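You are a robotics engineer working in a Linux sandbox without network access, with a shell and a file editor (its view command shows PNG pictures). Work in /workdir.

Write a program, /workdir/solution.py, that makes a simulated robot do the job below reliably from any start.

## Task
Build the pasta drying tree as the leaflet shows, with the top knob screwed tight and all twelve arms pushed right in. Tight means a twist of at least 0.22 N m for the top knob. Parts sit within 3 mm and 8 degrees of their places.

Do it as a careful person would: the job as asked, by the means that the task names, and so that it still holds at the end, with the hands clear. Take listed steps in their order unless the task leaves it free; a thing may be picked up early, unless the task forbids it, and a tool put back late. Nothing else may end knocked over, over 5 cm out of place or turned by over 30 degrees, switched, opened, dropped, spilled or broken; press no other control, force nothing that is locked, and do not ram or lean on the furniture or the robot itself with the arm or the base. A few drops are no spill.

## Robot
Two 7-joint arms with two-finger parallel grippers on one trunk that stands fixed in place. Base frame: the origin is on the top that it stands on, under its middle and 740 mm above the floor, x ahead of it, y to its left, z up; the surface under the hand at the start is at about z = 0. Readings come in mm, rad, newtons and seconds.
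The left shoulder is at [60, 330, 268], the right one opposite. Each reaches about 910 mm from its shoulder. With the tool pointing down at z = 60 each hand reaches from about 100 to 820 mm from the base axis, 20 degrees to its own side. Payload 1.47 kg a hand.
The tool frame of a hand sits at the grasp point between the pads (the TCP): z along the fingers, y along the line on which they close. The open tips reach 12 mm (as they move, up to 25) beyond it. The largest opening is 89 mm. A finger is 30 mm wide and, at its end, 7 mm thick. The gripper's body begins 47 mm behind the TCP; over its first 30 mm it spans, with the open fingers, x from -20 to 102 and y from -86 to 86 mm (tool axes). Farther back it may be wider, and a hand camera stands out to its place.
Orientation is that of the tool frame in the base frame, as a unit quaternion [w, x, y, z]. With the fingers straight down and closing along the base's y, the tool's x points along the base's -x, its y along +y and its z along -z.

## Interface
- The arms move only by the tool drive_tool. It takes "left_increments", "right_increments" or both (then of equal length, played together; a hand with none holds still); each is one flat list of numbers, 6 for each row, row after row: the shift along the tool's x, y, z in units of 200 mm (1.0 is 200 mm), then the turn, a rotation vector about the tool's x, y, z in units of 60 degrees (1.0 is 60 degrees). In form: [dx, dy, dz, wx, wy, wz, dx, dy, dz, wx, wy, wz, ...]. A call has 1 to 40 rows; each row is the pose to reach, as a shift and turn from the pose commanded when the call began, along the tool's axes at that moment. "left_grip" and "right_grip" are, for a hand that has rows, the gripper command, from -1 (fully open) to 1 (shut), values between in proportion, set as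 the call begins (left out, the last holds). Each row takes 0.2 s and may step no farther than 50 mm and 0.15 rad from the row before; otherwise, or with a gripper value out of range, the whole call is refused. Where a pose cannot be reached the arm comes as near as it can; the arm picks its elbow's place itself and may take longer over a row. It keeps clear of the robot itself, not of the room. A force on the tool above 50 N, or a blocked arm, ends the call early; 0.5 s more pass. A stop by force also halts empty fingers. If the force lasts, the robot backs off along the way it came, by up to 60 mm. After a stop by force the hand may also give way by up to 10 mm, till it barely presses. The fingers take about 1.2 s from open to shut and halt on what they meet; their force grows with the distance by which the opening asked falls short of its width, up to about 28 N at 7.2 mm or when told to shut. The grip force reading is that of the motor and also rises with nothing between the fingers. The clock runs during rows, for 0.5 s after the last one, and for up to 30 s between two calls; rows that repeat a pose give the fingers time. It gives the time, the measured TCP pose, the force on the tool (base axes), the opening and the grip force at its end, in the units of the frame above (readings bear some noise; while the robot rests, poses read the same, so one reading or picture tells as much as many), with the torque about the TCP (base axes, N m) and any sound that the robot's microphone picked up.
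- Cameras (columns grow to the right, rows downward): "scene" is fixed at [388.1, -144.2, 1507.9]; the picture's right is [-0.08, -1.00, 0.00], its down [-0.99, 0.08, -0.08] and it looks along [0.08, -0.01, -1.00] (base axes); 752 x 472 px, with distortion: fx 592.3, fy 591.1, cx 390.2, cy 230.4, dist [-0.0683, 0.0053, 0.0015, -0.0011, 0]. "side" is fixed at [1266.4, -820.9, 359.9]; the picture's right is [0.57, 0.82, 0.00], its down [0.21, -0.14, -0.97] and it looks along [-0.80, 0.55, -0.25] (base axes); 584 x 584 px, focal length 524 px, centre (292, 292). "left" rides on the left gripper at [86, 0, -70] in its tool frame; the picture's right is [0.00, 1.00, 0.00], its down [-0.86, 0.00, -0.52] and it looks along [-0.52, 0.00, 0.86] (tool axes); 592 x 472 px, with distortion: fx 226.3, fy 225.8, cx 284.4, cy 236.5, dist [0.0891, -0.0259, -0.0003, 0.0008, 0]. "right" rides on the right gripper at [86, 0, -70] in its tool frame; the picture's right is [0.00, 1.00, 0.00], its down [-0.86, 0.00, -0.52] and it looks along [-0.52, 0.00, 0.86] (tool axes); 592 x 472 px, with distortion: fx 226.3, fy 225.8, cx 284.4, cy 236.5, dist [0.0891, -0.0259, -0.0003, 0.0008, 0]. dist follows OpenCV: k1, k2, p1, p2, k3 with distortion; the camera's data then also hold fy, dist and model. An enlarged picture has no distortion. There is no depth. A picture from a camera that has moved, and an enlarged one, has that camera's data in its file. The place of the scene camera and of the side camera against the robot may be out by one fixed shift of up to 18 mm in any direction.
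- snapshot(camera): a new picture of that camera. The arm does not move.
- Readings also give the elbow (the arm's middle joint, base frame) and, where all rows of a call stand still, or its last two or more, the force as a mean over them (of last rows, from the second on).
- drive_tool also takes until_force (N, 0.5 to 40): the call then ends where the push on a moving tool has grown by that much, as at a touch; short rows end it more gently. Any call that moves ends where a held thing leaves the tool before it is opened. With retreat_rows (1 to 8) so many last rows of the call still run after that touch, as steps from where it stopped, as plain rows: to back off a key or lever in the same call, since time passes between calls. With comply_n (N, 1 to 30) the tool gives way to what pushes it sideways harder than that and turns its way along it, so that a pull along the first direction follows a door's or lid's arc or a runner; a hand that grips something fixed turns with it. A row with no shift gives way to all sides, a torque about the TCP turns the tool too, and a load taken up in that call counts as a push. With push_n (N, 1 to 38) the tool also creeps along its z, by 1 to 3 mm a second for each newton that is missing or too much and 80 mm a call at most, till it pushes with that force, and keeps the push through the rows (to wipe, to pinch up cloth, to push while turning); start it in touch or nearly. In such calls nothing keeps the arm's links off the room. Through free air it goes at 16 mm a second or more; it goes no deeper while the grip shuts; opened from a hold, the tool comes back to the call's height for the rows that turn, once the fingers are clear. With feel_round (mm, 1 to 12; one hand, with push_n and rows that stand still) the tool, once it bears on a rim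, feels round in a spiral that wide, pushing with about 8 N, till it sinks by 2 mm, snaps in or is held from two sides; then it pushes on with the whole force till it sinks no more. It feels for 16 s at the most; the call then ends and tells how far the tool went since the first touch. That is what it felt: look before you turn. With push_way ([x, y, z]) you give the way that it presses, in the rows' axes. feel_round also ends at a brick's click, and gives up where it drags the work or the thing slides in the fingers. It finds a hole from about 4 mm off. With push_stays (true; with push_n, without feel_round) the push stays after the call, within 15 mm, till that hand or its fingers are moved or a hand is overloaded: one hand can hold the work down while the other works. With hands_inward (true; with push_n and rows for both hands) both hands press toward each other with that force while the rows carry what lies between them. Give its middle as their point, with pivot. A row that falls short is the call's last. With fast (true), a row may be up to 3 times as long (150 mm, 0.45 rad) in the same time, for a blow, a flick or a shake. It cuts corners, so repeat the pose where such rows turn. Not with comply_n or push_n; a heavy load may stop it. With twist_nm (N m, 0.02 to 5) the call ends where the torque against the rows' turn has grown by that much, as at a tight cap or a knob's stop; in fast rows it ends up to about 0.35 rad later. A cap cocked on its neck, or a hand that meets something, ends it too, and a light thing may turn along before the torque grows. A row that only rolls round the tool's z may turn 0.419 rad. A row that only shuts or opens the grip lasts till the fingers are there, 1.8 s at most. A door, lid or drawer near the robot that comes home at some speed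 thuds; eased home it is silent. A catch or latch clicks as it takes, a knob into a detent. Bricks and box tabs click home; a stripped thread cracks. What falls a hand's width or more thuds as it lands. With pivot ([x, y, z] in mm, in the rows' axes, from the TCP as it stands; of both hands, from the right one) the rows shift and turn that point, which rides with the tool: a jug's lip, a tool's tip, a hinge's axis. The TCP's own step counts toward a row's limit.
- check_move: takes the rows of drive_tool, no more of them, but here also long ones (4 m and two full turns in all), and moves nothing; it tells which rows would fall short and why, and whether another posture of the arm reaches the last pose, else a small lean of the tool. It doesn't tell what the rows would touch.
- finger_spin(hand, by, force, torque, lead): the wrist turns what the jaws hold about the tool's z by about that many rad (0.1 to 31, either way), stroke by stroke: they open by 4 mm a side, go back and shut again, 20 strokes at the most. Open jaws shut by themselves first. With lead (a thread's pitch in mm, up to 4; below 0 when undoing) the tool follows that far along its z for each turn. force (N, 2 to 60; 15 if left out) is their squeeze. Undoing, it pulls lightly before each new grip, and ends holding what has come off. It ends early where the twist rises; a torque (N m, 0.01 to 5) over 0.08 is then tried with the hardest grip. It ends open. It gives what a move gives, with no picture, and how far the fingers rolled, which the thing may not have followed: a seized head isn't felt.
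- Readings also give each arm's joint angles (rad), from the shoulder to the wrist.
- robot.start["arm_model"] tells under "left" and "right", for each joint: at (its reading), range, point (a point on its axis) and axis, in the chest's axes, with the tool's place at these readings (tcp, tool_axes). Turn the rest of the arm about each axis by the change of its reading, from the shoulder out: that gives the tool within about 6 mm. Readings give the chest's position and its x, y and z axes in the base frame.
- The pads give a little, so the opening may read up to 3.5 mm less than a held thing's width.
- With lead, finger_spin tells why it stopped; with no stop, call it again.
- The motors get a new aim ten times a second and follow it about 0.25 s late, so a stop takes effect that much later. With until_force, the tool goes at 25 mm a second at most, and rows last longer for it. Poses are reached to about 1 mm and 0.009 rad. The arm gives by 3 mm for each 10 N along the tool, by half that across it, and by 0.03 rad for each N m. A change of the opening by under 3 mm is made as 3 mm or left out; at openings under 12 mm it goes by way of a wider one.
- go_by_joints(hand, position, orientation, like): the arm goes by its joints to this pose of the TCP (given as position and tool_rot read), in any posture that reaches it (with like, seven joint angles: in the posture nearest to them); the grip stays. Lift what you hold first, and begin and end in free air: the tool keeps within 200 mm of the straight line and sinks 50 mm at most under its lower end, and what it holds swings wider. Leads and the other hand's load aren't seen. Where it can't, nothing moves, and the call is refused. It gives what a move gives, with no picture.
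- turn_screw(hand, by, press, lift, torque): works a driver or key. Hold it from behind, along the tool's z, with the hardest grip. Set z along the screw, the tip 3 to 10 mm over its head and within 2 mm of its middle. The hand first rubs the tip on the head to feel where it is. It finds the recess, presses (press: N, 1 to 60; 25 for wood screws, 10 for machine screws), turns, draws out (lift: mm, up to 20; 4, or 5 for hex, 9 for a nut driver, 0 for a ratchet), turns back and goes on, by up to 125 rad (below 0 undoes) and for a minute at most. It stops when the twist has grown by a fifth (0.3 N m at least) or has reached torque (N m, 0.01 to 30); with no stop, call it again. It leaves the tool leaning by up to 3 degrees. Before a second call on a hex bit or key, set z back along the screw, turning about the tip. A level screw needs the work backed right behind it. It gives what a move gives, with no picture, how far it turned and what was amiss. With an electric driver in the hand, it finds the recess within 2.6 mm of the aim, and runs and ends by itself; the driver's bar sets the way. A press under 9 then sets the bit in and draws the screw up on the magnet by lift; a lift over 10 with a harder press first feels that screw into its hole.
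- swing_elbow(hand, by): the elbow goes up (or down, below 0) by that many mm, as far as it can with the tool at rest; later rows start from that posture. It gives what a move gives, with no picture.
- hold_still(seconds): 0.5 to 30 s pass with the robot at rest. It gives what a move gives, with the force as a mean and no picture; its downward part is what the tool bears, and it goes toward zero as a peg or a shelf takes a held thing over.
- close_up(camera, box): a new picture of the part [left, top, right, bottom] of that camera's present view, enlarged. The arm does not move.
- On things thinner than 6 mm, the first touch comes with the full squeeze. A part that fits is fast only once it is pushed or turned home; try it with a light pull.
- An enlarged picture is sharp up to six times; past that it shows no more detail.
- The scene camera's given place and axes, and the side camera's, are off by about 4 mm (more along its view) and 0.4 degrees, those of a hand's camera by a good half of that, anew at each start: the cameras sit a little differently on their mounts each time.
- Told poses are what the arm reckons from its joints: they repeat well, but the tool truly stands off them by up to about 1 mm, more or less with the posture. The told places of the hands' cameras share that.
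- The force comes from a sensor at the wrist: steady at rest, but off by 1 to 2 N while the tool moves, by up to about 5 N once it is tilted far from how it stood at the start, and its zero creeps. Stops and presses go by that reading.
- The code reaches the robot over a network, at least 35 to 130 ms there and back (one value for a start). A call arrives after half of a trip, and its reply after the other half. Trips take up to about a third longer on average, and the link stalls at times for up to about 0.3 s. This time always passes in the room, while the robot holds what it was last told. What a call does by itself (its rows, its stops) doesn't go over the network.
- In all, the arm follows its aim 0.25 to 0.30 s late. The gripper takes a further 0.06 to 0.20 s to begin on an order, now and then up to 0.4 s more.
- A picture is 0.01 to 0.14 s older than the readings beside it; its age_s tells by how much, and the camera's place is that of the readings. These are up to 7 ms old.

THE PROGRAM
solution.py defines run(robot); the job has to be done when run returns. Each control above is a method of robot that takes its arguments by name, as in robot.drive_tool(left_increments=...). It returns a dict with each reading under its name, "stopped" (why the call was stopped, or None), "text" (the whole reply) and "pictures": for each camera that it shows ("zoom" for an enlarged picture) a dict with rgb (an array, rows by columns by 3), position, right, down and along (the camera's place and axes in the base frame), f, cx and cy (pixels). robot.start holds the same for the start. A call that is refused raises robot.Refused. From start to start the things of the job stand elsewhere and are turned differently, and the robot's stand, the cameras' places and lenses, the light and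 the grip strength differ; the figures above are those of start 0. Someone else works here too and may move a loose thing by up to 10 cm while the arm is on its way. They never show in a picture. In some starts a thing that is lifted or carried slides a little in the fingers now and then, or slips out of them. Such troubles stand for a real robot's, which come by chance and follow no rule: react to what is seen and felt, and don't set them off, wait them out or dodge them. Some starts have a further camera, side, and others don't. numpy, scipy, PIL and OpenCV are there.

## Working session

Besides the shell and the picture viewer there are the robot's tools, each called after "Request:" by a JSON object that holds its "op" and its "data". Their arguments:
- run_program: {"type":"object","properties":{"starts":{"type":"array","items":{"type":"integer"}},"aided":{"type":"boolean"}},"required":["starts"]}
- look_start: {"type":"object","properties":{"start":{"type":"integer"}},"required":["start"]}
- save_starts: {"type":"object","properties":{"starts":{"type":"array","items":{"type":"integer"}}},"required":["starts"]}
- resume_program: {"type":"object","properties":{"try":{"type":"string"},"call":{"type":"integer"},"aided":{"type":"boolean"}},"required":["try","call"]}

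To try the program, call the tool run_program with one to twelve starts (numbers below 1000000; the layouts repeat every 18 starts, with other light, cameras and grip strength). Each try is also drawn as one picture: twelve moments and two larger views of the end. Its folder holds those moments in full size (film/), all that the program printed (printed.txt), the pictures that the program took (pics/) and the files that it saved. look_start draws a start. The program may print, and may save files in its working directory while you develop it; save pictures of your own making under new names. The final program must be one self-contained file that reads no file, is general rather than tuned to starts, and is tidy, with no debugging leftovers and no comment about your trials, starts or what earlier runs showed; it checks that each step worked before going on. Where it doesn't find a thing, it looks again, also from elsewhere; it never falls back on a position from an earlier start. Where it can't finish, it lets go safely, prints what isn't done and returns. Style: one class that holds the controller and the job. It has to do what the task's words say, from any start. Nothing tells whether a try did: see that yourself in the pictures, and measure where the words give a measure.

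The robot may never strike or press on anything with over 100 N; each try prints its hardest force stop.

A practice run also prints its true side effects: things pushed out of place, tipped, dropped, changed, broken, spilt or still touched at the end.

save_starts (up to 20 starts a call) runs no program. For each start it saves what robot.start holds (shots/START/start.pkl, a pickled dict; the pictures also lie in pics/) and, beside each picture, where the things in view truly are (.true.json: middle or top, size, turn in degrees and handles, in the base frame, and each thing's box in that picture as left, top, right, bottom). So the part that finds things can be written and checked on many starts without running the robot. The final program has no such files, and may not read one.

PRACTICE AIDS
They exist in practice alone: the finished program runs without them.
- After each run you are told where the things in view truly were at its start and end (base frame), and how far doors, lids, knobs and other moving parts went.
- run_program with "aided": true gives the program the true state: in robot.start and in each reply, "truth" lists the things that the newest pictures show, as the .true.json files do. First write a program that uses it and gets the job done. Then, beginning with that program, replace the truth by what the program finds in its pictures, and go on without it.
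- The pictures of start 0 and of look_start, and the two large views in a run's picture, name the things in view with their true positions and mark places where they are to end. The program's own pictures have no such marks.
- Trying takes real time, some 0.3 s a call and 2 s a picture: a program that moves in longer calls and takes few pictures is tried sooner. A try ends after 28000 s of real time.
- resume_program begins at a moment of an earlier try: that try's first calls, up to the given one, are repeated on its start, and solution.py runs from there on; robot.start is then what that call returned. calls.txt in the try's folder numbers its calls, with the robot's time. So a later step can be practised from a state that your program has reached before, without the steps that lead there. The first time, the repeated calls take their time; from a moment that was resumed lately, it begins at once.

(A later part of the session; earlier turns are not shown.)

```bash
cd /workdir; cat src/f_job.py
```

```text
    # ----- taking and putting down

    def grips(self, name, T, awkward=False):
        """Poses of the tool in a loose part's frame; awkward ones serve only to bring the part to a better place."""
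        if name not in RODS:
            return [downward(UP * GRIPS[name][2], side * 30 * DEG, lean * DEG)
                    for lean in ((0, -25, 25, -45) if awkward else (0,)) for side in range(12)
                    if name != 'foot' or side % 6 in (0, 1, 5)]
        if name == 'arm':
            grip = rod_grip(75, 24.5 - min(middle(name, T)[2] + 1, 9), 0) if awkward else ARM_GRIP
            return [grip, END_FOR_END @ grip]
        along, above = (120, 8) if name == 'post' else (95, 16)
        return [rod_grip(along, max(above, 27 - middle(name, T)[2]), lean * DEG) for lean in (40, 30, 50)]

    def rate_grips(self, hand, part, grips):
        """Lists cost and grip for the ways in which a hand can take a part, best first."""
        name, T, _ = part
        width, rated = GRIPS[name][1], []
        others = np.array([capsule(*other[:2]) for other in self.loose if other is not part] + [np.r_[[-1e4] * 6, 0]])
        tips = [(x, side * (width / 2 + 5), fingertip(width) - 5) for x in (-9, 0, 9) for side in (1, -1)]
        for i, grip in enumerate(grips):
            at = put(T @ grip, tips)
            cost = (max(0, 13 - capsule_gaps(at, others).min()) / 3) ** 2 + 3 * (i > 0) * (name in ('post', 'wand'))
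            if name not in RODS:
                cost += 4 * (1 + (T @ grip)[2, 2]) + 2 * (self.bare[cells_under(at)] <= 0).mean()
            cost += self.effort(hand, [shift(z=70) @ T @ grip, T @ grip], width=width)
            rated += [(cost, grip)] * int(cost < np.inf)
        return sorted(rated, key=lambda option: option[0])

    def hover(self, hand, part, grip):
        """Brings the open hand over a part and measures that part."""
        name, T, _ = part
        above = shift(z=70) @ T @ grip
        view = [np.r_[middle(name, T), put(above, CAMERA[:3, 3]), 70]]
        if self.opening(hand) > GRIPS[name][1] + 20:
            self.grip([hand], GRIPS[name][1])
        self.reach(hand, [above, T @ grip], view, width=GRIPS[name][1])
        self.move({hand: above}, width=GRIPS[name][1], rest=2)
        return self.measure(hand, part)

    def take(self, hand, part, grips):
        """Takes the part under the hand, with the one of the grips that is nearest to the hand's pose."""
        name, T, _ = part
        goal = min((T @ grip for grip in grips), key=lambda G: np.linalg.norm(offset(inv(self.tool(hand)) @ G)[3:]))
        if name not in RODS:
            goal = pose(goal[:3, 3], self.tool(hand)[:3, :3])
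        self.move({hand: shift(z=42) @ goal})
        if not self.lower(hand, goal, 5):
            self.rise([hand], 1.5)
        short = self.tool(hand)[2, 3] - goal[2, 3]
        if short < 6:
            self.grip([hand], 0, 2)
        self.log('take', hand, name, offset(inv(goal) @ self.tool(hand))[:3], self.opening(hand))  #D
        self.forget(part)
        if short >= 6 or abs(self.opening(hand) - GRIPS[name][0]) > 3.5:
            self.grip([hand], GRIPS[name][1])
            self.rise([hand], 80)
            self.suspect(middle(name, T), 130)
            raise RuntimeError(f'the {hand} hand did not get hold of the {name}')
        if name == 'arm' and T[:3, 2] @ goal[:3, 0] > 0:
            T = T @ END_FOR_END
        hold, self.source[hand] = inv(self.tool(hand)) @ T, T
        centre = (0, 0, np.clip((inv(T) @ goal)[2, 3], 0, length(name)))
        self.held[hand] = name, shift(y=-put(hold, centre)[1]) @ hold
        if name not in RODS:
            self.bare[np.linalg.norm(MAP - T[:3, 3], axis=2) < bulk(name)[2] + 20] = 2
        if name != 'foot':
            self.rise([hand], 12, 6)
            self.rise([hand], 70)
            self.still_holds(hand)

    def let_go(self, hand, back=0., up=75.):
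        """Opens the fingers and takes them clear: back along themselves, then up."""
        self.grip([hand], GRIPS[self.held[hand][0]][1], 1)
        self.held[hand] = None
        if back:
            self.move({hand: self.tool(hand) @ shift(z=-back)}, 15, 0)
        self.rise([hand], up, 15)

    def set_down(self, hand, places):
        """Puts the held part at the handiest of some places, else back where it was; returns the place."""
        name, hold = self.held[hand]
        place = min([self.source[hand]] * (not places) + places, key=lambda T: self.effort(hand, [shift(z=80) @ T @ inv(hold), T @ inv(hold)]))
        self.reach(hand, [shift(z=80) @ place @ inv(hold), place @ inv(hold)])
        self.check_hold(hand)
        goal = place @ inv(self.held[hand][1])
        self.move({hand: shift(z=30) @ goal})
        self.lower(hand, shift(z=-1.5) @ goal, 3)
        self.let_go(hand)
        self.note(name, place, 2.)
        return place

    def free_places(self, radius, ignore=()):
        """The places where a disc could stand on the bare table, if some parts were gone."""
        bare = self.bare > 0
        for part in self.loose:
            gaps = capsule_gaps(MAP, capsule(*part[:2])[None] * (1, 1, 0, 1, 1, 0, 1))
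            if any(part is gone for gone in ignore):
                bare |= gaps < 28
        for part in self.loose:
            if not any(part is gone for gone in ignore):
                bare &= capsule_gaps(MAP, capsule(*part[:2])[None] * (1, 1, 0, 1, 1, 0, 1)) > 4
        bare = ndimage.median_filter(bare, 3) & ndimage.binary_erosion(self.table, iterations=2)
        if self.tree is not None:
            bare &= np.linalg.norm(MAP - self.tree[:3, 3] * (1, 1, 0), axis=2) > 110
        return ndimage.distance_transform_edt(bare) * MAP_CELL > radius

    def handy_places(self, hand, name, avoid=None):
        """Some poses on the bare table for a part, well within a hand's reach."""
        free = self.free_places(38 if name in RODS else 52)
        if avoid is not None:
            free &= np.linalg.norm(MAP - avoid, axis=2) > 140
        spots, places = MAP[free], []
        cost = np.abs(np.linalg.norm((spots - SHOULDER[hand])[:, :2], axis=1) - 420) + np.maximum(0, 250 - spots[:, 0])
        for at in spots[np.argsort(cost + 80 * self.random.random(len(cost)))]:
            for angle in np.arange(6) * 60 * DEG + self.random.random():
                T = (level(at + bulk(name)[2] * UP, heading(angle)) @ shift(z=-length(name) / 2) if name in RODS
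                     else shift(*at) @ turn(z=angle))
                places += [T] * bool(free[cells_under(put(T, np.linspace(0, length(name), 9)[:, None] * UP))].all())
            if len(places) >= 18:
                break
        return places

    def holder(self, name):
        return next((hand for hand in HANDS if self.held[hand] and self.held[hand][0] == name), None)

    def fetch(self, name, awkward=False, then=lambda hand: 0):
        """Takes a part with the hand that suits it and what follows; returns that hand, or None if neither can."""
        if self.holder(name):
            return self.holder(name)
        part = self.find(name)
        options = [(cost + then(hand), hand, grip) for hand in HANDS if not self.held[hand]
                   for cost, grip in self.rate_grips(hand, part, self.grips(*part[:2], awkward))[:1]]
        cost, hand, grip = min(options, key=lambda option: option[0], default=(np.inf, None, None))
        self.log('fetch', name, [(h, round(c, 1)) for c, h, _ in options])  #D
        if cost == np.inf:
            return None
        part = self.hover(hand, part, grip)
        self.take(hand, part, self.grips(*part[:2], awkward))
        return hand

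    def move_aside(self, name, avoid=None):
        hand = self.fetch(name, True)
        if not hand:
            raise RuntimeError(f'the {name} is out of reach')
        self.set_down(hand, self.handy_places(hand, name, avoid))

    # ----- the foot and the trunk

    def choose_site(self, foot):
        """A place for the tree at which the hands can face each other over a wide enough angle."""
        here = foot[1][:3, 3] * (1, 1, 0)
        movable = [part for part in self.loose if part[0] not in RODS]
        places = np.vstack([here, MAP[::2, ::2][self.free_places(92, movable)[::2, ::2]]])
        reach = np.array([np.linalg.norm((places - SHOULDER[hand])[:, :2], axis=1) for hand in HANDS])
        toil = np.linalg.norm(places - here, axis=1) / 400 + 2.5 * (places != here).any(1) + sum(
            np.linalg.norm(places - T[:3, 3], axis=1) < 105 + bulk(name)[2] for name, T, _ in movable if name != 'foot') * (places != here).any(1)
        guess = toil + (np.maximum(0, 330 - reach.min(0)) + np.maximum(0, reach.max(0) - 720) + np.maximum(0, 280 - places[:, 0])) / 40
        rated = []
        for i in np.argsort(guess):
            if len(rated) < 8 and all(np.linalg.norm(places[i] - place) > 35 for _, place in rated):
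                ease = self.facing_costs(places[i])
                rated.append((ndimage.maximum_filter1d(ndimage.median_filter(ease, 3), 6, mode='constant', cval=np.inf).min() + toil[i], places[i]))
                self.log('site', places[i], rated[-1][0], toil[i], ease.round(1))  #D
                if rated[0][0] < 4:
                    break
        return min(rated, key=lambda option: option[0])[1]

    def place_foot(self):
        if not self.holder('foot'):
            foot = self.find('foot')
            self.site = self.choose_site(foot)
            if np.linalg.norm(self.site[:2] - foot[1][:2, 3]) < 5:
                self.forget(foot)
                self.tree = foot[1]
                return
            for name, T, _ in self.loose:
                if name not in RODS + ('foot',) and np.linalg.norm(self.site - T[:3, 3]) < 105 + bulk(name)[2]:
                    self.move_aside(name, self.site)
        hand = self.fetch('foot', True)
        if not hand:
            raise RuntimeError('the foot is out of reach')
        start = self.tool(hand) @ self.held[hand][1]
        here = start[:3, 3] * (1, 1, 0)
        posts = np.array([(0, 0, 0, 0, 0, 0, 55)] + [np.r_[np.tile(SHOULDER[h] * (1, 1, 0), 2), 64] for h in HANDS])
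        ways = [np.vstack([np.linspace(here, via, 12), np.linspace(via, self.site, 12)])
                for via in [(here + self.site) / 2] + [here + 150 * heading(k * 15 * DEG) for k in range(24)]]
        way = max(ways, key=lambda way: min(capsule_gaps(way[3:], posts).min(), 110) - np.linalg.norm(way[12] - self.site) / 100)
        height = 8 if self.free_places(80)[cells_under(way)].all() else 40
        self.make_way(OTHER[hand], np.array([np.r_[place, place + 400 * UP, 130] for place in way[::4]]))
        self.rise([hand], height, 5)
        for place in (way[12], self.site):
            self.still_holds(hand)
            self.move({hand: shift(*(place - (self.tool(hand) @ self.held[hand][1])[:3, 3]) * (1, 1, 0)) @ self.tool(hand)}, 15)
        self.still_holds(hand)
        self.lower(hand, shift(z=-height - 3) @ self.tool(hand), 14)
        T = self.tool(hand) @ self.held[hand][1]
        self.let_go(hand)
        self.tree = self.measure(hand, ('foot', shift(*T[:2, 3]) @ turn(z=bearing(T[:3, 0])), 1))[1]
        self.forget(self.loose[-1])

    def seatings(self, name, hold):
        """For each turn in which a part fits: that turn, and the tool's poses on the way there."""
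        entry = 44 if name in RODS else 294
        heights = np.array([entry + (60 if name in RODS else 65), entry + 30, SEATS[name][2, 3] + 6 * (name == 'cherry')])
        count = 6 if name in ('post', 'cherry', 'walnut') else 12
        for spin in np.arange(count) * 2 * np.pi / count:
            poses = [self.tree @ shift(SEATS[name][0, 3], 0, z) @ turn(z=spin) @ inv(hold) for z in heights]
            yield spin, poses + [poses[-1] @ shift(z=-55)] * (name in RODS)

    def seating_effort(self, hand, name, hold, poses):
        """The cost of fitting a part by some poses; the wand's fingers have to pass the post."""
        cost = self.effort(hand, poses, load=(name, hold), things=self.standing()[int(name not in RODS):])
        if name == 'wand':
            cost += 6 * max(0, .3 + poses[-1][:3, 2] @ self.tree[:3, 0])
        return cost

    def mount_part(self, name):
        """Puts one of the trunk's parts in its place. The knob stays in the fingers."""
        def then(hand):
            hold = inv(self.grips(name, shift(z=22))[0])
            return min(self.seating_effort(hand, name, hold, poses) for _, poses in self.seatings(name, hold))

        hand = self.fetch(name, then=then)
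        if not hand:
            self.move_aside(name)
            hand = self.fetch(name, then=then)
        if not hand:
            raise RuntimeError(f'the {name} is out of reach')
        hold = self.held[hand][1]
        spin, poses = min(self.seatings(name, hold), key=lambda option: self.seating_effort(hand, name, hold, option[1]))
        entry = shift(SEATS[name][0, 3], 0, 44 if name in RODS else 294)
        self.reach(hand, poses, [np.r_[put(self.tree @ entry, (0, 0, 0)), put(poses[0], CAMERA[:3, 3]), 50]],
                   things=self.standing()[int(name not in RODS):])
        aim, beyond = self.aim_part(hand, entry, spin)
        if not any(self.slide_in(hand, shift(*aside * beyond) @ aim) for aside in (0, 2.3, -2.3, 4.6, -4.6)):
            self.rise([hand], 60, 15)
            if self.setbacks % 2:
                self.set_down(hand, [])
            raise RuntimeError(f'the {name} does not go in')
        if name in RODS:
            self.drop_rod(hand)
        elif name != 'knob':
            self.let_go(hand, up=365 - self.tool(hand)[2, 3])
        self.fitted.append(name)

    def aim_part(self, hand, entry, spin):
        """Holds a part over its place. Returns its pose as it enters, and the way in which the camera is least sure."""
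        name, hold = self.held[hand]
        frame = self.tree @ entry
        self.go({hand: frame @ shift(z=14 if name in RODS else 65) @ turn(z=spin) @ inv(hold)}, 15)
        if name == 'post':
            shapes, shown, sigma = [(SHAPES['foot'], inv(entry))], (26, -26, 4), [6, 6, .5, 1e-4, 1e-4, .08]
        elif name == 'wand':
            shapes, shown, sigma = [(CUP, shift(z=-26))], (20, -26, 4), [4, 4, .5, 1e-4, 1e-4, 1e-4]
        else:
            shapes, shown, sigma = [(self.stack(185), inv(entry))], (30, -75, 4), [4, 4, .5, .01, .01, .05]
        picture = self.check_hold(hand, put(frame, np.vstack([rim(shown[0], False, 8)[0] + z * UP for z in shown[1:]])))
        frame = self.locate(hand, picture, shapes, frame, sigma)
        if name != 'wand':
            self.tree = frame @ inv(entry)
            self.tree[2, 3] = 0
        return frame @ turn(z=spin), unit((frame - picture['eye'])[:3, 3] * (1, 1, 0))

    def slide_in(self, hand, frame):
        """Lowers the held part from the pose at which it enters; tells whether it went in. If not, it is lifted again."""
        name, hold = self.held[hand]
        self.move({hand: frame @ shift(z=10) @ inv(hold)}, 15, 0)
        self.move({hand: frame @ shift(z=4) @ inv(hold)}, 4)
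        self.tare([hand])
        seat = SEATS[name][2, 3] - (44 if name in RODS else 294) + {'cherry': 6, 'knob': 7.5}.get(name, 0)
        frames, holds = {hand: frame}, {hand: hold}
        for _ in range(4):
            careful = (0, 100) if name in RODS + ('knob',) else (-seat - 16, 100)
            self.lower(hand, frames[hand] @ shift(z=seat - 2 * (name != 'cherry')) @ inv(hold), 5, careful)
            self.still_holds(hand)
            height = (inv(frame) @ self.tool(hand) @ hold)[2, 3]
            self.log('seat', name, height, height - seat, self.force(hand))  #D
            if name == 'knob':
                return self.start_thread(hand)
            if height < (-7 if name == 'post' else seat + 2.5):
                return True
            if not self.wriggle(frames, holds, height - 2.5):
                break
        self.rise([hand], 6 - self.press(frames, holds, 0)[0][0], 5)
        return False

    def wriggle(self, frames, holds, floor):
        """Turns a part that is stuck to and fro under a light push; tells whether it sank to floor."""
        hand, = frames
        twists = [side * (base + step) for base in range(0, 6 + 12 * min(self.setbacks, 2), 6)
                  for side in (1, -1) for step in (3, 6)]
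        for change in np.diff([0] + twists) * DEG:
            if self.press(frames, holds, 6, floor)[0][0] < floor:
                return True
            turned = frames[hand] @ turn(z=change)
            self.move({hand: turned @ inv(frames[hand]) @ self.tool(hand)})
            frames[hand] = turned
        return self.press(frames, holds, 6, floor)[0][0] < floor

    def drop_rod(self, hand):
        """Lets the post or the wand, which a firm grip may jam, slide home by its weight, and makes sure that it did."""
        name, gripping = self.held[hand][0], self.tool(hand)
        seat = self.tree @ SEATS[name]
        self.grip([hand], GRIPS[name][0] + 6, 2)
        self.let_go(hand, 55, 40)
        picture = self.picture(hand, put(seat, [(x, y, z) for x in (-20, 20) for y in (-20, 20) for z in (15, .9 * length(name))]))
        x, share = fit(lambda x: [(SHAPES[name], seat @ nudge(x), picture)], [2, 2, 8, .02, .02, .05])
        self.log('stands', name, x[:3], np.degrees(x[3:]), share)  #D
        self.draw(picture, [(SHAPES[name], seat @ nudge(x))])  #D
        if share[0] < .4:
            self.suspect(self.tree[:3, 3], 250)
            raise RuntimeError(f'the {name} does not stand')
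        if name == 'post' and x[2] > 4:
            self.move({hand: gripping @ shift(z=-40)})
            self.move({hand: gripping}, 10)
            self.grip([hand], 0, 1)
            self.held[hand] = name, inv(self.tool(hand)) @ seat @ nudge(x)
            self.rise([hand], 60, 8)
            raise RuntimeError('the post is stuck')

    def screw(self, hand, angle, lead=0., rest=0, **options):
        """Turns the tool clockwise about the tree's axis and lowers it along a thread; tells whether it got there."""
        angles = np.linspace(0, -angle, int(abs(angle) / .14) + 2)[1:]
        rows = [self.tree @ shift(z=lead * a / (2 * np.pi)) @ turn(z=a) @ inv(self.tree) @ self.tool(hand) for a in angles]
        return self.drive({hand: rows + rows[-1:] * rest}, **options)

    def bear_down(self, hand, force):
        """Pushes what the hand holds straight down with a force."""
        self.press({hand: shift(*self.tool(hand)[:3, 3])}, {hand: pose(R=self.tool(hand)[:3, :3].T)}, force)

    def start_thread(self, hand):
        """Turns the knob back and then on, and tells by a light pull whether its thread has caught."""
        self.bear_down(hand, 3)
        self.screw(hand, -2.4 - self.wrist(hand))
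        self.bear_down(hand, 4)
        self.screw(hand, 2.4 - self.wrist(hand), PITCH, twist_nm=.15)
        self.bear_down(hand, 0)
        self.move({hand: shift(z=3) @ self.tool(hand)}, 3, 3)
        caught = (self.force(hand) - self.zero[hand])[2] < -.9
        self.log('thread', self.force(hand) - self.zero[hand], self.tool(hand)[:3, 3], self.joints(hand))  #D
        self.rise([hand], -3 if caught else 6, 3)
        return caught

    def screw_knob(self):
        """Turns the knob down in strokes till it is tight. Bearing down on it keeps the foot from turning along."""
        def twist():
            return self.now[hand + '_torque'][2] - free

        hand = self.holder('knob')
        if not hand:
            self.fitted.remove('knob')
            raise RuntimeError('the knob is gone')
        for _ in range(20):
            self.grip([hand], 48)
            T, back = self.tool(hand), -2.2 - self.wrist(hand)
            centred = downward(np.r_[self.tree[:2, 3], T[2, 3]], bearing(T[:3, 0]))
            self.move({hand: centred}, rest=0)
            self.drive({hand: [self.tool(hand) @ turn(z=a) for a in np.linspace(0, back, int(abs(back) / .4) + 2)[1:]]})
            self.tare([hand])
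            free = self.now[hand + '_torque'][2]
            self.grip([hand], 0, 1)
            self.still_holds(hand)
            ran = self.screw(hand, 2.2 - self.wrist(hand), PITCH, twist_nm=.12)
            self.log('stroke', self.tool(hand)[:3, 3], self.joints(hand), self.force(hand), round(twist(), 3), self.opening(hand), ran)  #D
            if not ran:
                self.bear_down(hand, 8)
                twists = []
                while len(twists) < 20 and max(twists, default=0) < .3:
                    self.screw(hand, .03, rest=2)
                    twists.append(twist())
                self.log('twists', np.array(twists), self.force(hand), self.tool(hand)[:3, 3])  #D
                if max(twists) > .26:
                    self.tight = True
                    self.let_go(hand, up=60)
                    return
        raise RuntimeError('the knob does not get tight')
```

```bash
cd /workdir; cat src/e_see.py; cat tmp/t14.py; cat tmp/ed.py
```

```text
    # ----- seeing

    def picture(self, hand, points=None):
        """A picture by a hand's camera: a whole one, or one enlarged around some points."""
        if points is None:
            picture = self.lens[hand] = self.call('snapshot', camera=hand)['pictures'][hand]
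        else:
            at = pixels(dict(self.lens[hand], eye=self.tool(hand) @ self.mount[hand]), points)
            size = np.array(self.lens[hand]['rgb'].shape[1::-1])
            half = np.clip(np.ptp(at, axis=0) / 2 + 14, 42, size / 2)
            centre = np.clip((at.max(0) + at.min(0)) / 2, half, size - half)
            box = np.rint(np.r_[centre - half, centre + half]).tolist()
            picture = self.call('close_up', camera=hand, box=box)['pictures']['zoom']
        half, tip = self.opening(hand) / 2, fingertip(self.opening(hand))
        fingers = np.array([(x, side * y, z, r) for side in (1, -1) for x, y, z, r in
                            [(x, half + 7, tip - back, 8.5) for x in (-7, 7) for back in range(4, 46, 6)]
                            + [(0, half + 18, tip - 52, 20), (0, half / 2 + 46, -48, 22)]])
        fingers[:, :3] = put(self.tool(hand), fingers[:, :3])
        arms = [self.as_capsules(h, self.joints(h))[:21 if h == hand else None, 3:] for h in HANDS]
        return dict(picture, eye=self.tool(hand) @ self.mount.get(hand, CAMERA), blockers=np.vstack([fingers, beads(MAST), *arms]),
                    log=np.log(cv2.GaussianBlur(np.float32(picture['rgb']), (0, 0), .7) + 25))

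    def calibrate(self, hand):
        """Finds the camera's place on the hand from where it shows the open fingers."""
        pictures = [dict(self.picture(hand), eye=CAMERA, blockers=np.zeros((0, 4)))]
        x, share = fit(lambda x: [(FINGERS, shift(*x), picture) for picture in pictures], [2.5] * 3)
        self.log('calibrate', hand, x, share)  #D
        self.mount[hand] = shift(*-x) @ CAMERA
        if share.mean() < .7:
            self.rise([hand], 40)
            raise RuntimeError(f'the {hand} camera does not show the fingers clearly')

    def chart(self, hand, end):
        """Takes two pictures, here and at the pose end, and adds what they show to the map of the room."""
        first = self.picture(hand)
        self.move({hand: end})
        if np.linalg.norm(self.tool(hand)[:3, 3] - end[:3, 3]) < 30:
            points = stereo(first, self.picture(hand))[::2]
            if self.tree is not None:
                points = points[np.linalg.norm((points - self.tree[:3, 3])[:, :2], axis=1) > 210]
            self.cloud = np.vstack([self.cloud, points])
        for h in HANDS:
            for x, y, _, radius in np.vstack([self.as_capsules(h, self.joints(h))[:, 3:], np.r_[SHOULDER[h], 125]]):
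                self.known |= np.hypot(MAP[..., 0] - x, MAP[..., 1] - y) < radius + 15
        self.update_map()

    def update_map(self):
        heights = height_map(self.cloud, self.known)
        self.room = MAP_CELL * ndimage.distance_transform_edt(heights[..., None] <= np.arange(MAP_SHAPE[2]) * MAP_CELL)
        self.table = hull(level_cells(self.cloud, 0, 12, 1)) & (heights == 0) & (MAP[..., 0] > -250)

    def glance(self, target):
        """Looks down on a place from high up, and notes the parts and the bare table there."""
        options = []
        for hand in (hand for hand in HANDS if not self.held[hand]):
            inward = unit((SHOULDER[hand] + (350, 0, 0) - target) * (1, 1, 0))
            for aside, height in ((0, 600), (130, 560), (260, 520)):
                eye = target + aside * inward + height * UP
                for side in self.random.random() + np.arange(8) * 45 * DEG:
                    T = turn(*np.cross(-UP, unit(target - eye))) @ downward((0, 0, 0), side, 13 * DEG)
                    T = shift(*(eye - put(T, CAMERA[:3, 3]))) @ T
                    poses = [T @ shift(y=-90), T]
                    options.append((self.effort(hand, poses, floors=[330] * 2) + aside / 110, hand, poses))
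        self.unseen[np.linalg.norm(MAP - target, axis=2) < 130] *= .4
        cost, hand, poses = min(options, key=lambda option: option[0], default=(np.inf, None, None))
        self.log('glance', target, hand, cost)  #D
        if cost == np.inf:
            return
        eye = put(poses[1], CAMERA[:3, 3])
        cone = [np.r_[target, target + (eye - target) * part, radius] for part, radius in ((.3, 200), (.9, 60))]
        self.reach(hand, poses, cone, floors=[330] * 2)
        if self.opening(hand) < 85:
            self.grip([hand], 90)
        self.chart(hand, poses[1])
        corners = [(x, y, 100) for x in (-72, 72) for y in (-95, 8)]
        picture = self.picture(hand, put(self.tool(hand) @ self.mount[hand], corners))
        picture['blockers'] = np.vstack([picture['blockers'], beads(self.standing())])
        names = [name for name in LOOKS if name not in self.fitted and (name != 'foot' or self.tree is None)]
        found = find_parts(picture, names, target, 420)
        self.log('  found', [(name, round(share, 2)) for name, _, share in found])  #D
        for name, T, share in found:
            if self.table[cells_under(put(T, np.outer([0, .5, 1], UP) * length(name)))].all():
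                self.note(name, T, share - .5 * (1 - unit(picture['eye'][:3, 3] - middle(name, T))[2]))
        seen = in_sight(picture, MAP) & (unit(MAP - picture['eye'][:3, 3])[..., 2] < -.75)
        self.unseen *= 1 - .9 * ndimage.uniform_filter(np.float32(ndimage.binary_erosion(seen, iterations=4)), 9)
        if (seen & self.table).sum() > 100:
            self.bare = np.where(seen, (self.bare + np.where(plain_cells(picture, seen & self.table), 1, -1)).clip(-2, 2), self.bare)

    def note(self, name, T, certainty):
        """Keeps a part in mind, unless a surer sighting contradicts it."""
        def clashes(other, S, _):
            if other == name != 'arm':
                return True
            core = np.linspace(*put(T, np.outer([.25, .75], UP) * length(name)), 9)
            return np.median(capsule_gaps(core * (1, 1, 0), capsule(other, S)[None] * (1, 1, 0, 1, 1, 0, 1))) < 9

        certainty -= .3 * any(name == other and np.linalg.norm(at - middle(name, T)) < 15 for other, at in self.phantoms)
        rivals = [part for part in self.loose if clashes(*part)]
        if all(part[2] <= certainty for part in rivals):
            self.forget(*rivals)
            self.loose.append((name, T, certainty))

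    def forget(self, *parts):
        self.loose = [part for part in self.loose if not any(part is gone for gone in parts)]

    def suspect(self, place, radius):
        """Makes the next search begin around a place."""
        self.unseen = np.maximum(self.unseen, .2 + 6 * (np.linalg.norm((MAP - place)[..., :2], axis=2) < radius))

    def search(self, wanted, looks, sure=0.):
        """Looks over the table till as many of each part are known as wanted; tells whether they are."""
        within = np.min([np.linalg.norm((MAP - SHOULDER[hand])[..., :2], axis=2) for hand in HANDS], 0)
        for look in range(looks + 1):
            if all(sum(part[0] == name and part[2] > sure for part in self.loose) >= n for name, n in wanted.items()):
                return True
            if look < looks:
                need = ndimage.gaussian_filter(self.unseen * self.table * (within < 800) * (within > 80), 11)
                self.glance(MAP[np.unravel_index(np.argmax(need), need.shape)])
        return False

    def find(self, name):
        if not (self.search({name: 1}, 5, .55) or self.search({name: 1}, 4)):
            raise RuntimeError(f'the {name} is nowhere to be seen')
        return next(part for part in self.loose if part[0] == name)

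    def measure(self, hand, part):
        """Looks closely at a loose part under the hand and returns what is now known of it."""
        def fitted(guess, sigma):
            x, share = fit(lambda x: [(SHAPES[name], lying(name, guess, x), picture)], sigma)
            return share[0], lying(name, guess, x)

        name, T, _ = part
        around = [rim(bulk(name)[2] + 8, False, 8)[0] + z * UP for z in (-8, length(name) + 8)]
        picture = self.picture(hand, put(T, np.vstack(around)))
        if name in RODS:
            resting = [level(middle(name, T) * (1, 1, 0) + z * UP, T[:3, 2] * (1, 1, 0)) @ shift(z=-length(name) / 2)
                       for z in LOOKS[name][2]]
            resting += [guess @ shift(z=sum(bulk(name)[:2])) @ turn(y=np.pi) for guess in resting if name != 'arm']
            fits = [fitted(guess, [6, 6, .04]) for guess in resting]
            leaning = max((fitted(guess, [4, 4, .03, 5, .05]) for _, guess in fits), key=lambda f: f[0])
            fits += [leaning] * int(leaning[0] > max(f[0] for f in fits) + .08)
        else:
            fits = [fitted(T, [6, 6, .06 if name == 'foot' else .3])]
        share, T = max(fits, key=lambda f: f[0])
        self.log('measure', name, middle(name, T), np.degrees([bearing(T[:3, 2 * (name in RODS)]), T[2, 2] * (name in RODS)]), [round(f[0], 2) for f in fits], name in RODS and (round(leaning[0], 2), middle(name, leaning[1])[2].round(1), np.degrees(leaning[1][2, 2]).round(1)), looks_like(picture, name, T, name in RODS))  #D
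        self.draw(picture, [(SHAPES[name], T)])  #D
        self.forget(part)
        if share < .6 or not looks_like(picture, name, T, name in RODS):
            self.suspect(middle(name, part[1]), 130)
            self.phantoms.append((name, middle(name, part[1])))
            raise RuntimeError(f'the {name} is not where it was')
        self.note(name, T, 2.)
        return self.loose[-1]

    def still_holds(self, hand):
        """Makes sure that the fingers still hold their part."""
        name = self.held[hand][0]
        if abs(self.opening(hand) - GRIPS[name][0]) > 4:
            self.held[hand] = None
            self.suspect(self.tool(hand)[:3, 3], 200)
            raise RuntimeError(f'the {name} is not in the {hand} hand as it should be')

    def check_hold(self, hand, also=np.zeros((0, 3))):
        """Measures how the part sits in the fingers, from a picture that also shows some points. Returns the picture."""
        def fitted(sigma, search=True, start=0):
            def moved(x):
                return nudge(np.r_[(start + x)[:5], 0]) @ hold @ turn(z=x[5])

            x, share = fit(lambda x: [(SHAPES[name], tool @ moved(x), picture)], sigma, search)
            return share[0] - .06 * np.any(start), moved(x)

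        self.still_holds(hand)
        name, hold = self.held[hand]
        near = np.vstack([rim(bulk(name)[2] + 3, False, 8)[0] + z * UP for z in (-3, min(length(name), 40))])
        picture, tool = self.picture(hand, np.vstack([put(self.tool(hand) @ hold, near), also])), self.tool(hand)
        firm, wide = fitted([.5, .3, .5, .004, .003, .08]), np.array([4, .6, 4, .015, .06, .1])
        fits = [fitted(wide, False), fitted(wide)]
        while len(fits) < 8 and max(share for share, _ in fits + [firm]) < .8:
            fits.append(fitted(wide, start=self.random.normal(0, 1.8 * wide)))
        slid = max(fits, key=lambda f: f[0])
        # A rod's distance from the camera shows only faintly, so it takes clear signs that it has slid.
        needed = .15 if name in RODS and np.linalg.norm((slid[1] - firm[1])[:3, 3]) < 3 else .04 if name in RODS else -.03
        self.held[hand] = name, (slid if slid[0] > firm[0] + needed else firm)[1]
        self.log('  hold', hand, name, firm[0], slid[0], offset(slid[1] @ inv(hold)) * np.repeat([1, 57.3], 3), 'tip', (slid[1] - hold)[:3, 3], 'SLID' * bool(slid[0] > firm[0] + needed))  #D
        self.draw(picture, [(SHAPES[name], tool @ self.held[hand][1])])  #D
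        return picture

    def locate(self, hand, picture, shapes, frame, sigma):
        """Corrects a frame by a picture of the shapes that stand in it; sigma is for its shift and its turn."""
        load = [(SHAPES[self.held[hand][0]], self.tool(hand) @ self.held[hand][1], picture)] if self.held[hand] else []

        def scene(x):
            return [(shape, frame @ nudge(x) @ T, picture) for shape, T in shapes] + load

        x, share = fit(scene, sigma)
        if share[0] < .8:
            wide = fit(scene, np.multiply(sigma, [3, 3, 1, 1, 1, 2.5]))
            x, share = wide if wide[1].sum() > share.sum() + .08 else (x, share)
        self.log('  locate', hand, x[:3], np.degrees(x[3:]), share)  #D
        self.draw(picture, [entry[:2] for entry in scene(x)])  #D
        if share[0] < .45:
            if not self.fitted:
                self.suspect(self.tree[:3, 3], 130)
                self.tree = None
            raise RuntimeError('the tree does not look as it should')
        return frame @ shift(*x[:3]) @ turn(z=x[5])

    def stack(self, above, holes=()):
        """The shape of the trunk as far as it is built, from some height up."""
        solids = [(max(low + SEATS[name][2, 3], above), high + SEATS[name][2, 3], *rest) for name in self.fitted if name != 'wand'
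                  for low, high, *rest in SHAPES[name]['solids'] if high + SEATS[name][2, 3] > above]
        return dict(solids=solids, holes=[ARM_HOLES[hole] for hole in holes])
import sys,os; sys.path.insert(0,'/workdir/dev')
from dv import *
b,G=builder('/workdir/runs/017_start40/ck0259.pkl'); b.loose=[]
print(b.tree[:3,3],b.joints('left'),b.joints('right'))
for s in range(18):
    try: T=truth(s)
    except: continue
    print(s,[(t['name'][:6],np.round(t['centre'][:2]).tolist()) for t in T if np.hypot(*t['centre'][:2])<230 and 'arm' not in t['name']])
for name,xy in (('knob',(119,27)),('spacer',(123,-28)),('spacer',(48,-64)),('knob',(62,-171)),('knob',(90,0)),('knob',(70,70))):
    part=(name,G.shift(*xy),1)
    for aw in (False,True):
        for h in G.HANDS:
            t=time.time(); R=b.rate_grips(h,part,b.grips(name,part[1],aw))
            print(name,xy,aw,h,len(R),[(round(c,1),round(np.degrees(G.bearing(g[:3,0]))),round(np.degrees(np.arccos(-g[2,2])))) for c,g in R[:4]],round(time.time()-t,1))
def sub(f,a,b):
    f='/workdir/src/'+f; s=open(f).read(); assert s.count(a)==1,(f,s.count(a),a); open(f,'w').write(s.replace(a,b))
def method(f,name,new):
    """replaces a def (method or function) by new text"""
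    import re
    f='/workdir/src/'+f; s=open(f).read()
    m=re.search(r'^( *)def '+name+r'\(',s,re.M); assert m,name
    e=re.compile(r'\n\n+(?='+(' {0,%d}'%len(m[1]))+r'\S)').search(s,m.end())
    end=e.start()+1 if e else len(s)
    new=new.strip('\n')
    if new: s=s[:m.start()]+new+'\n'+s[end:]
    else: s=s[:m.start()-1]+s[end:]
    open(f,'w').write(s)
```

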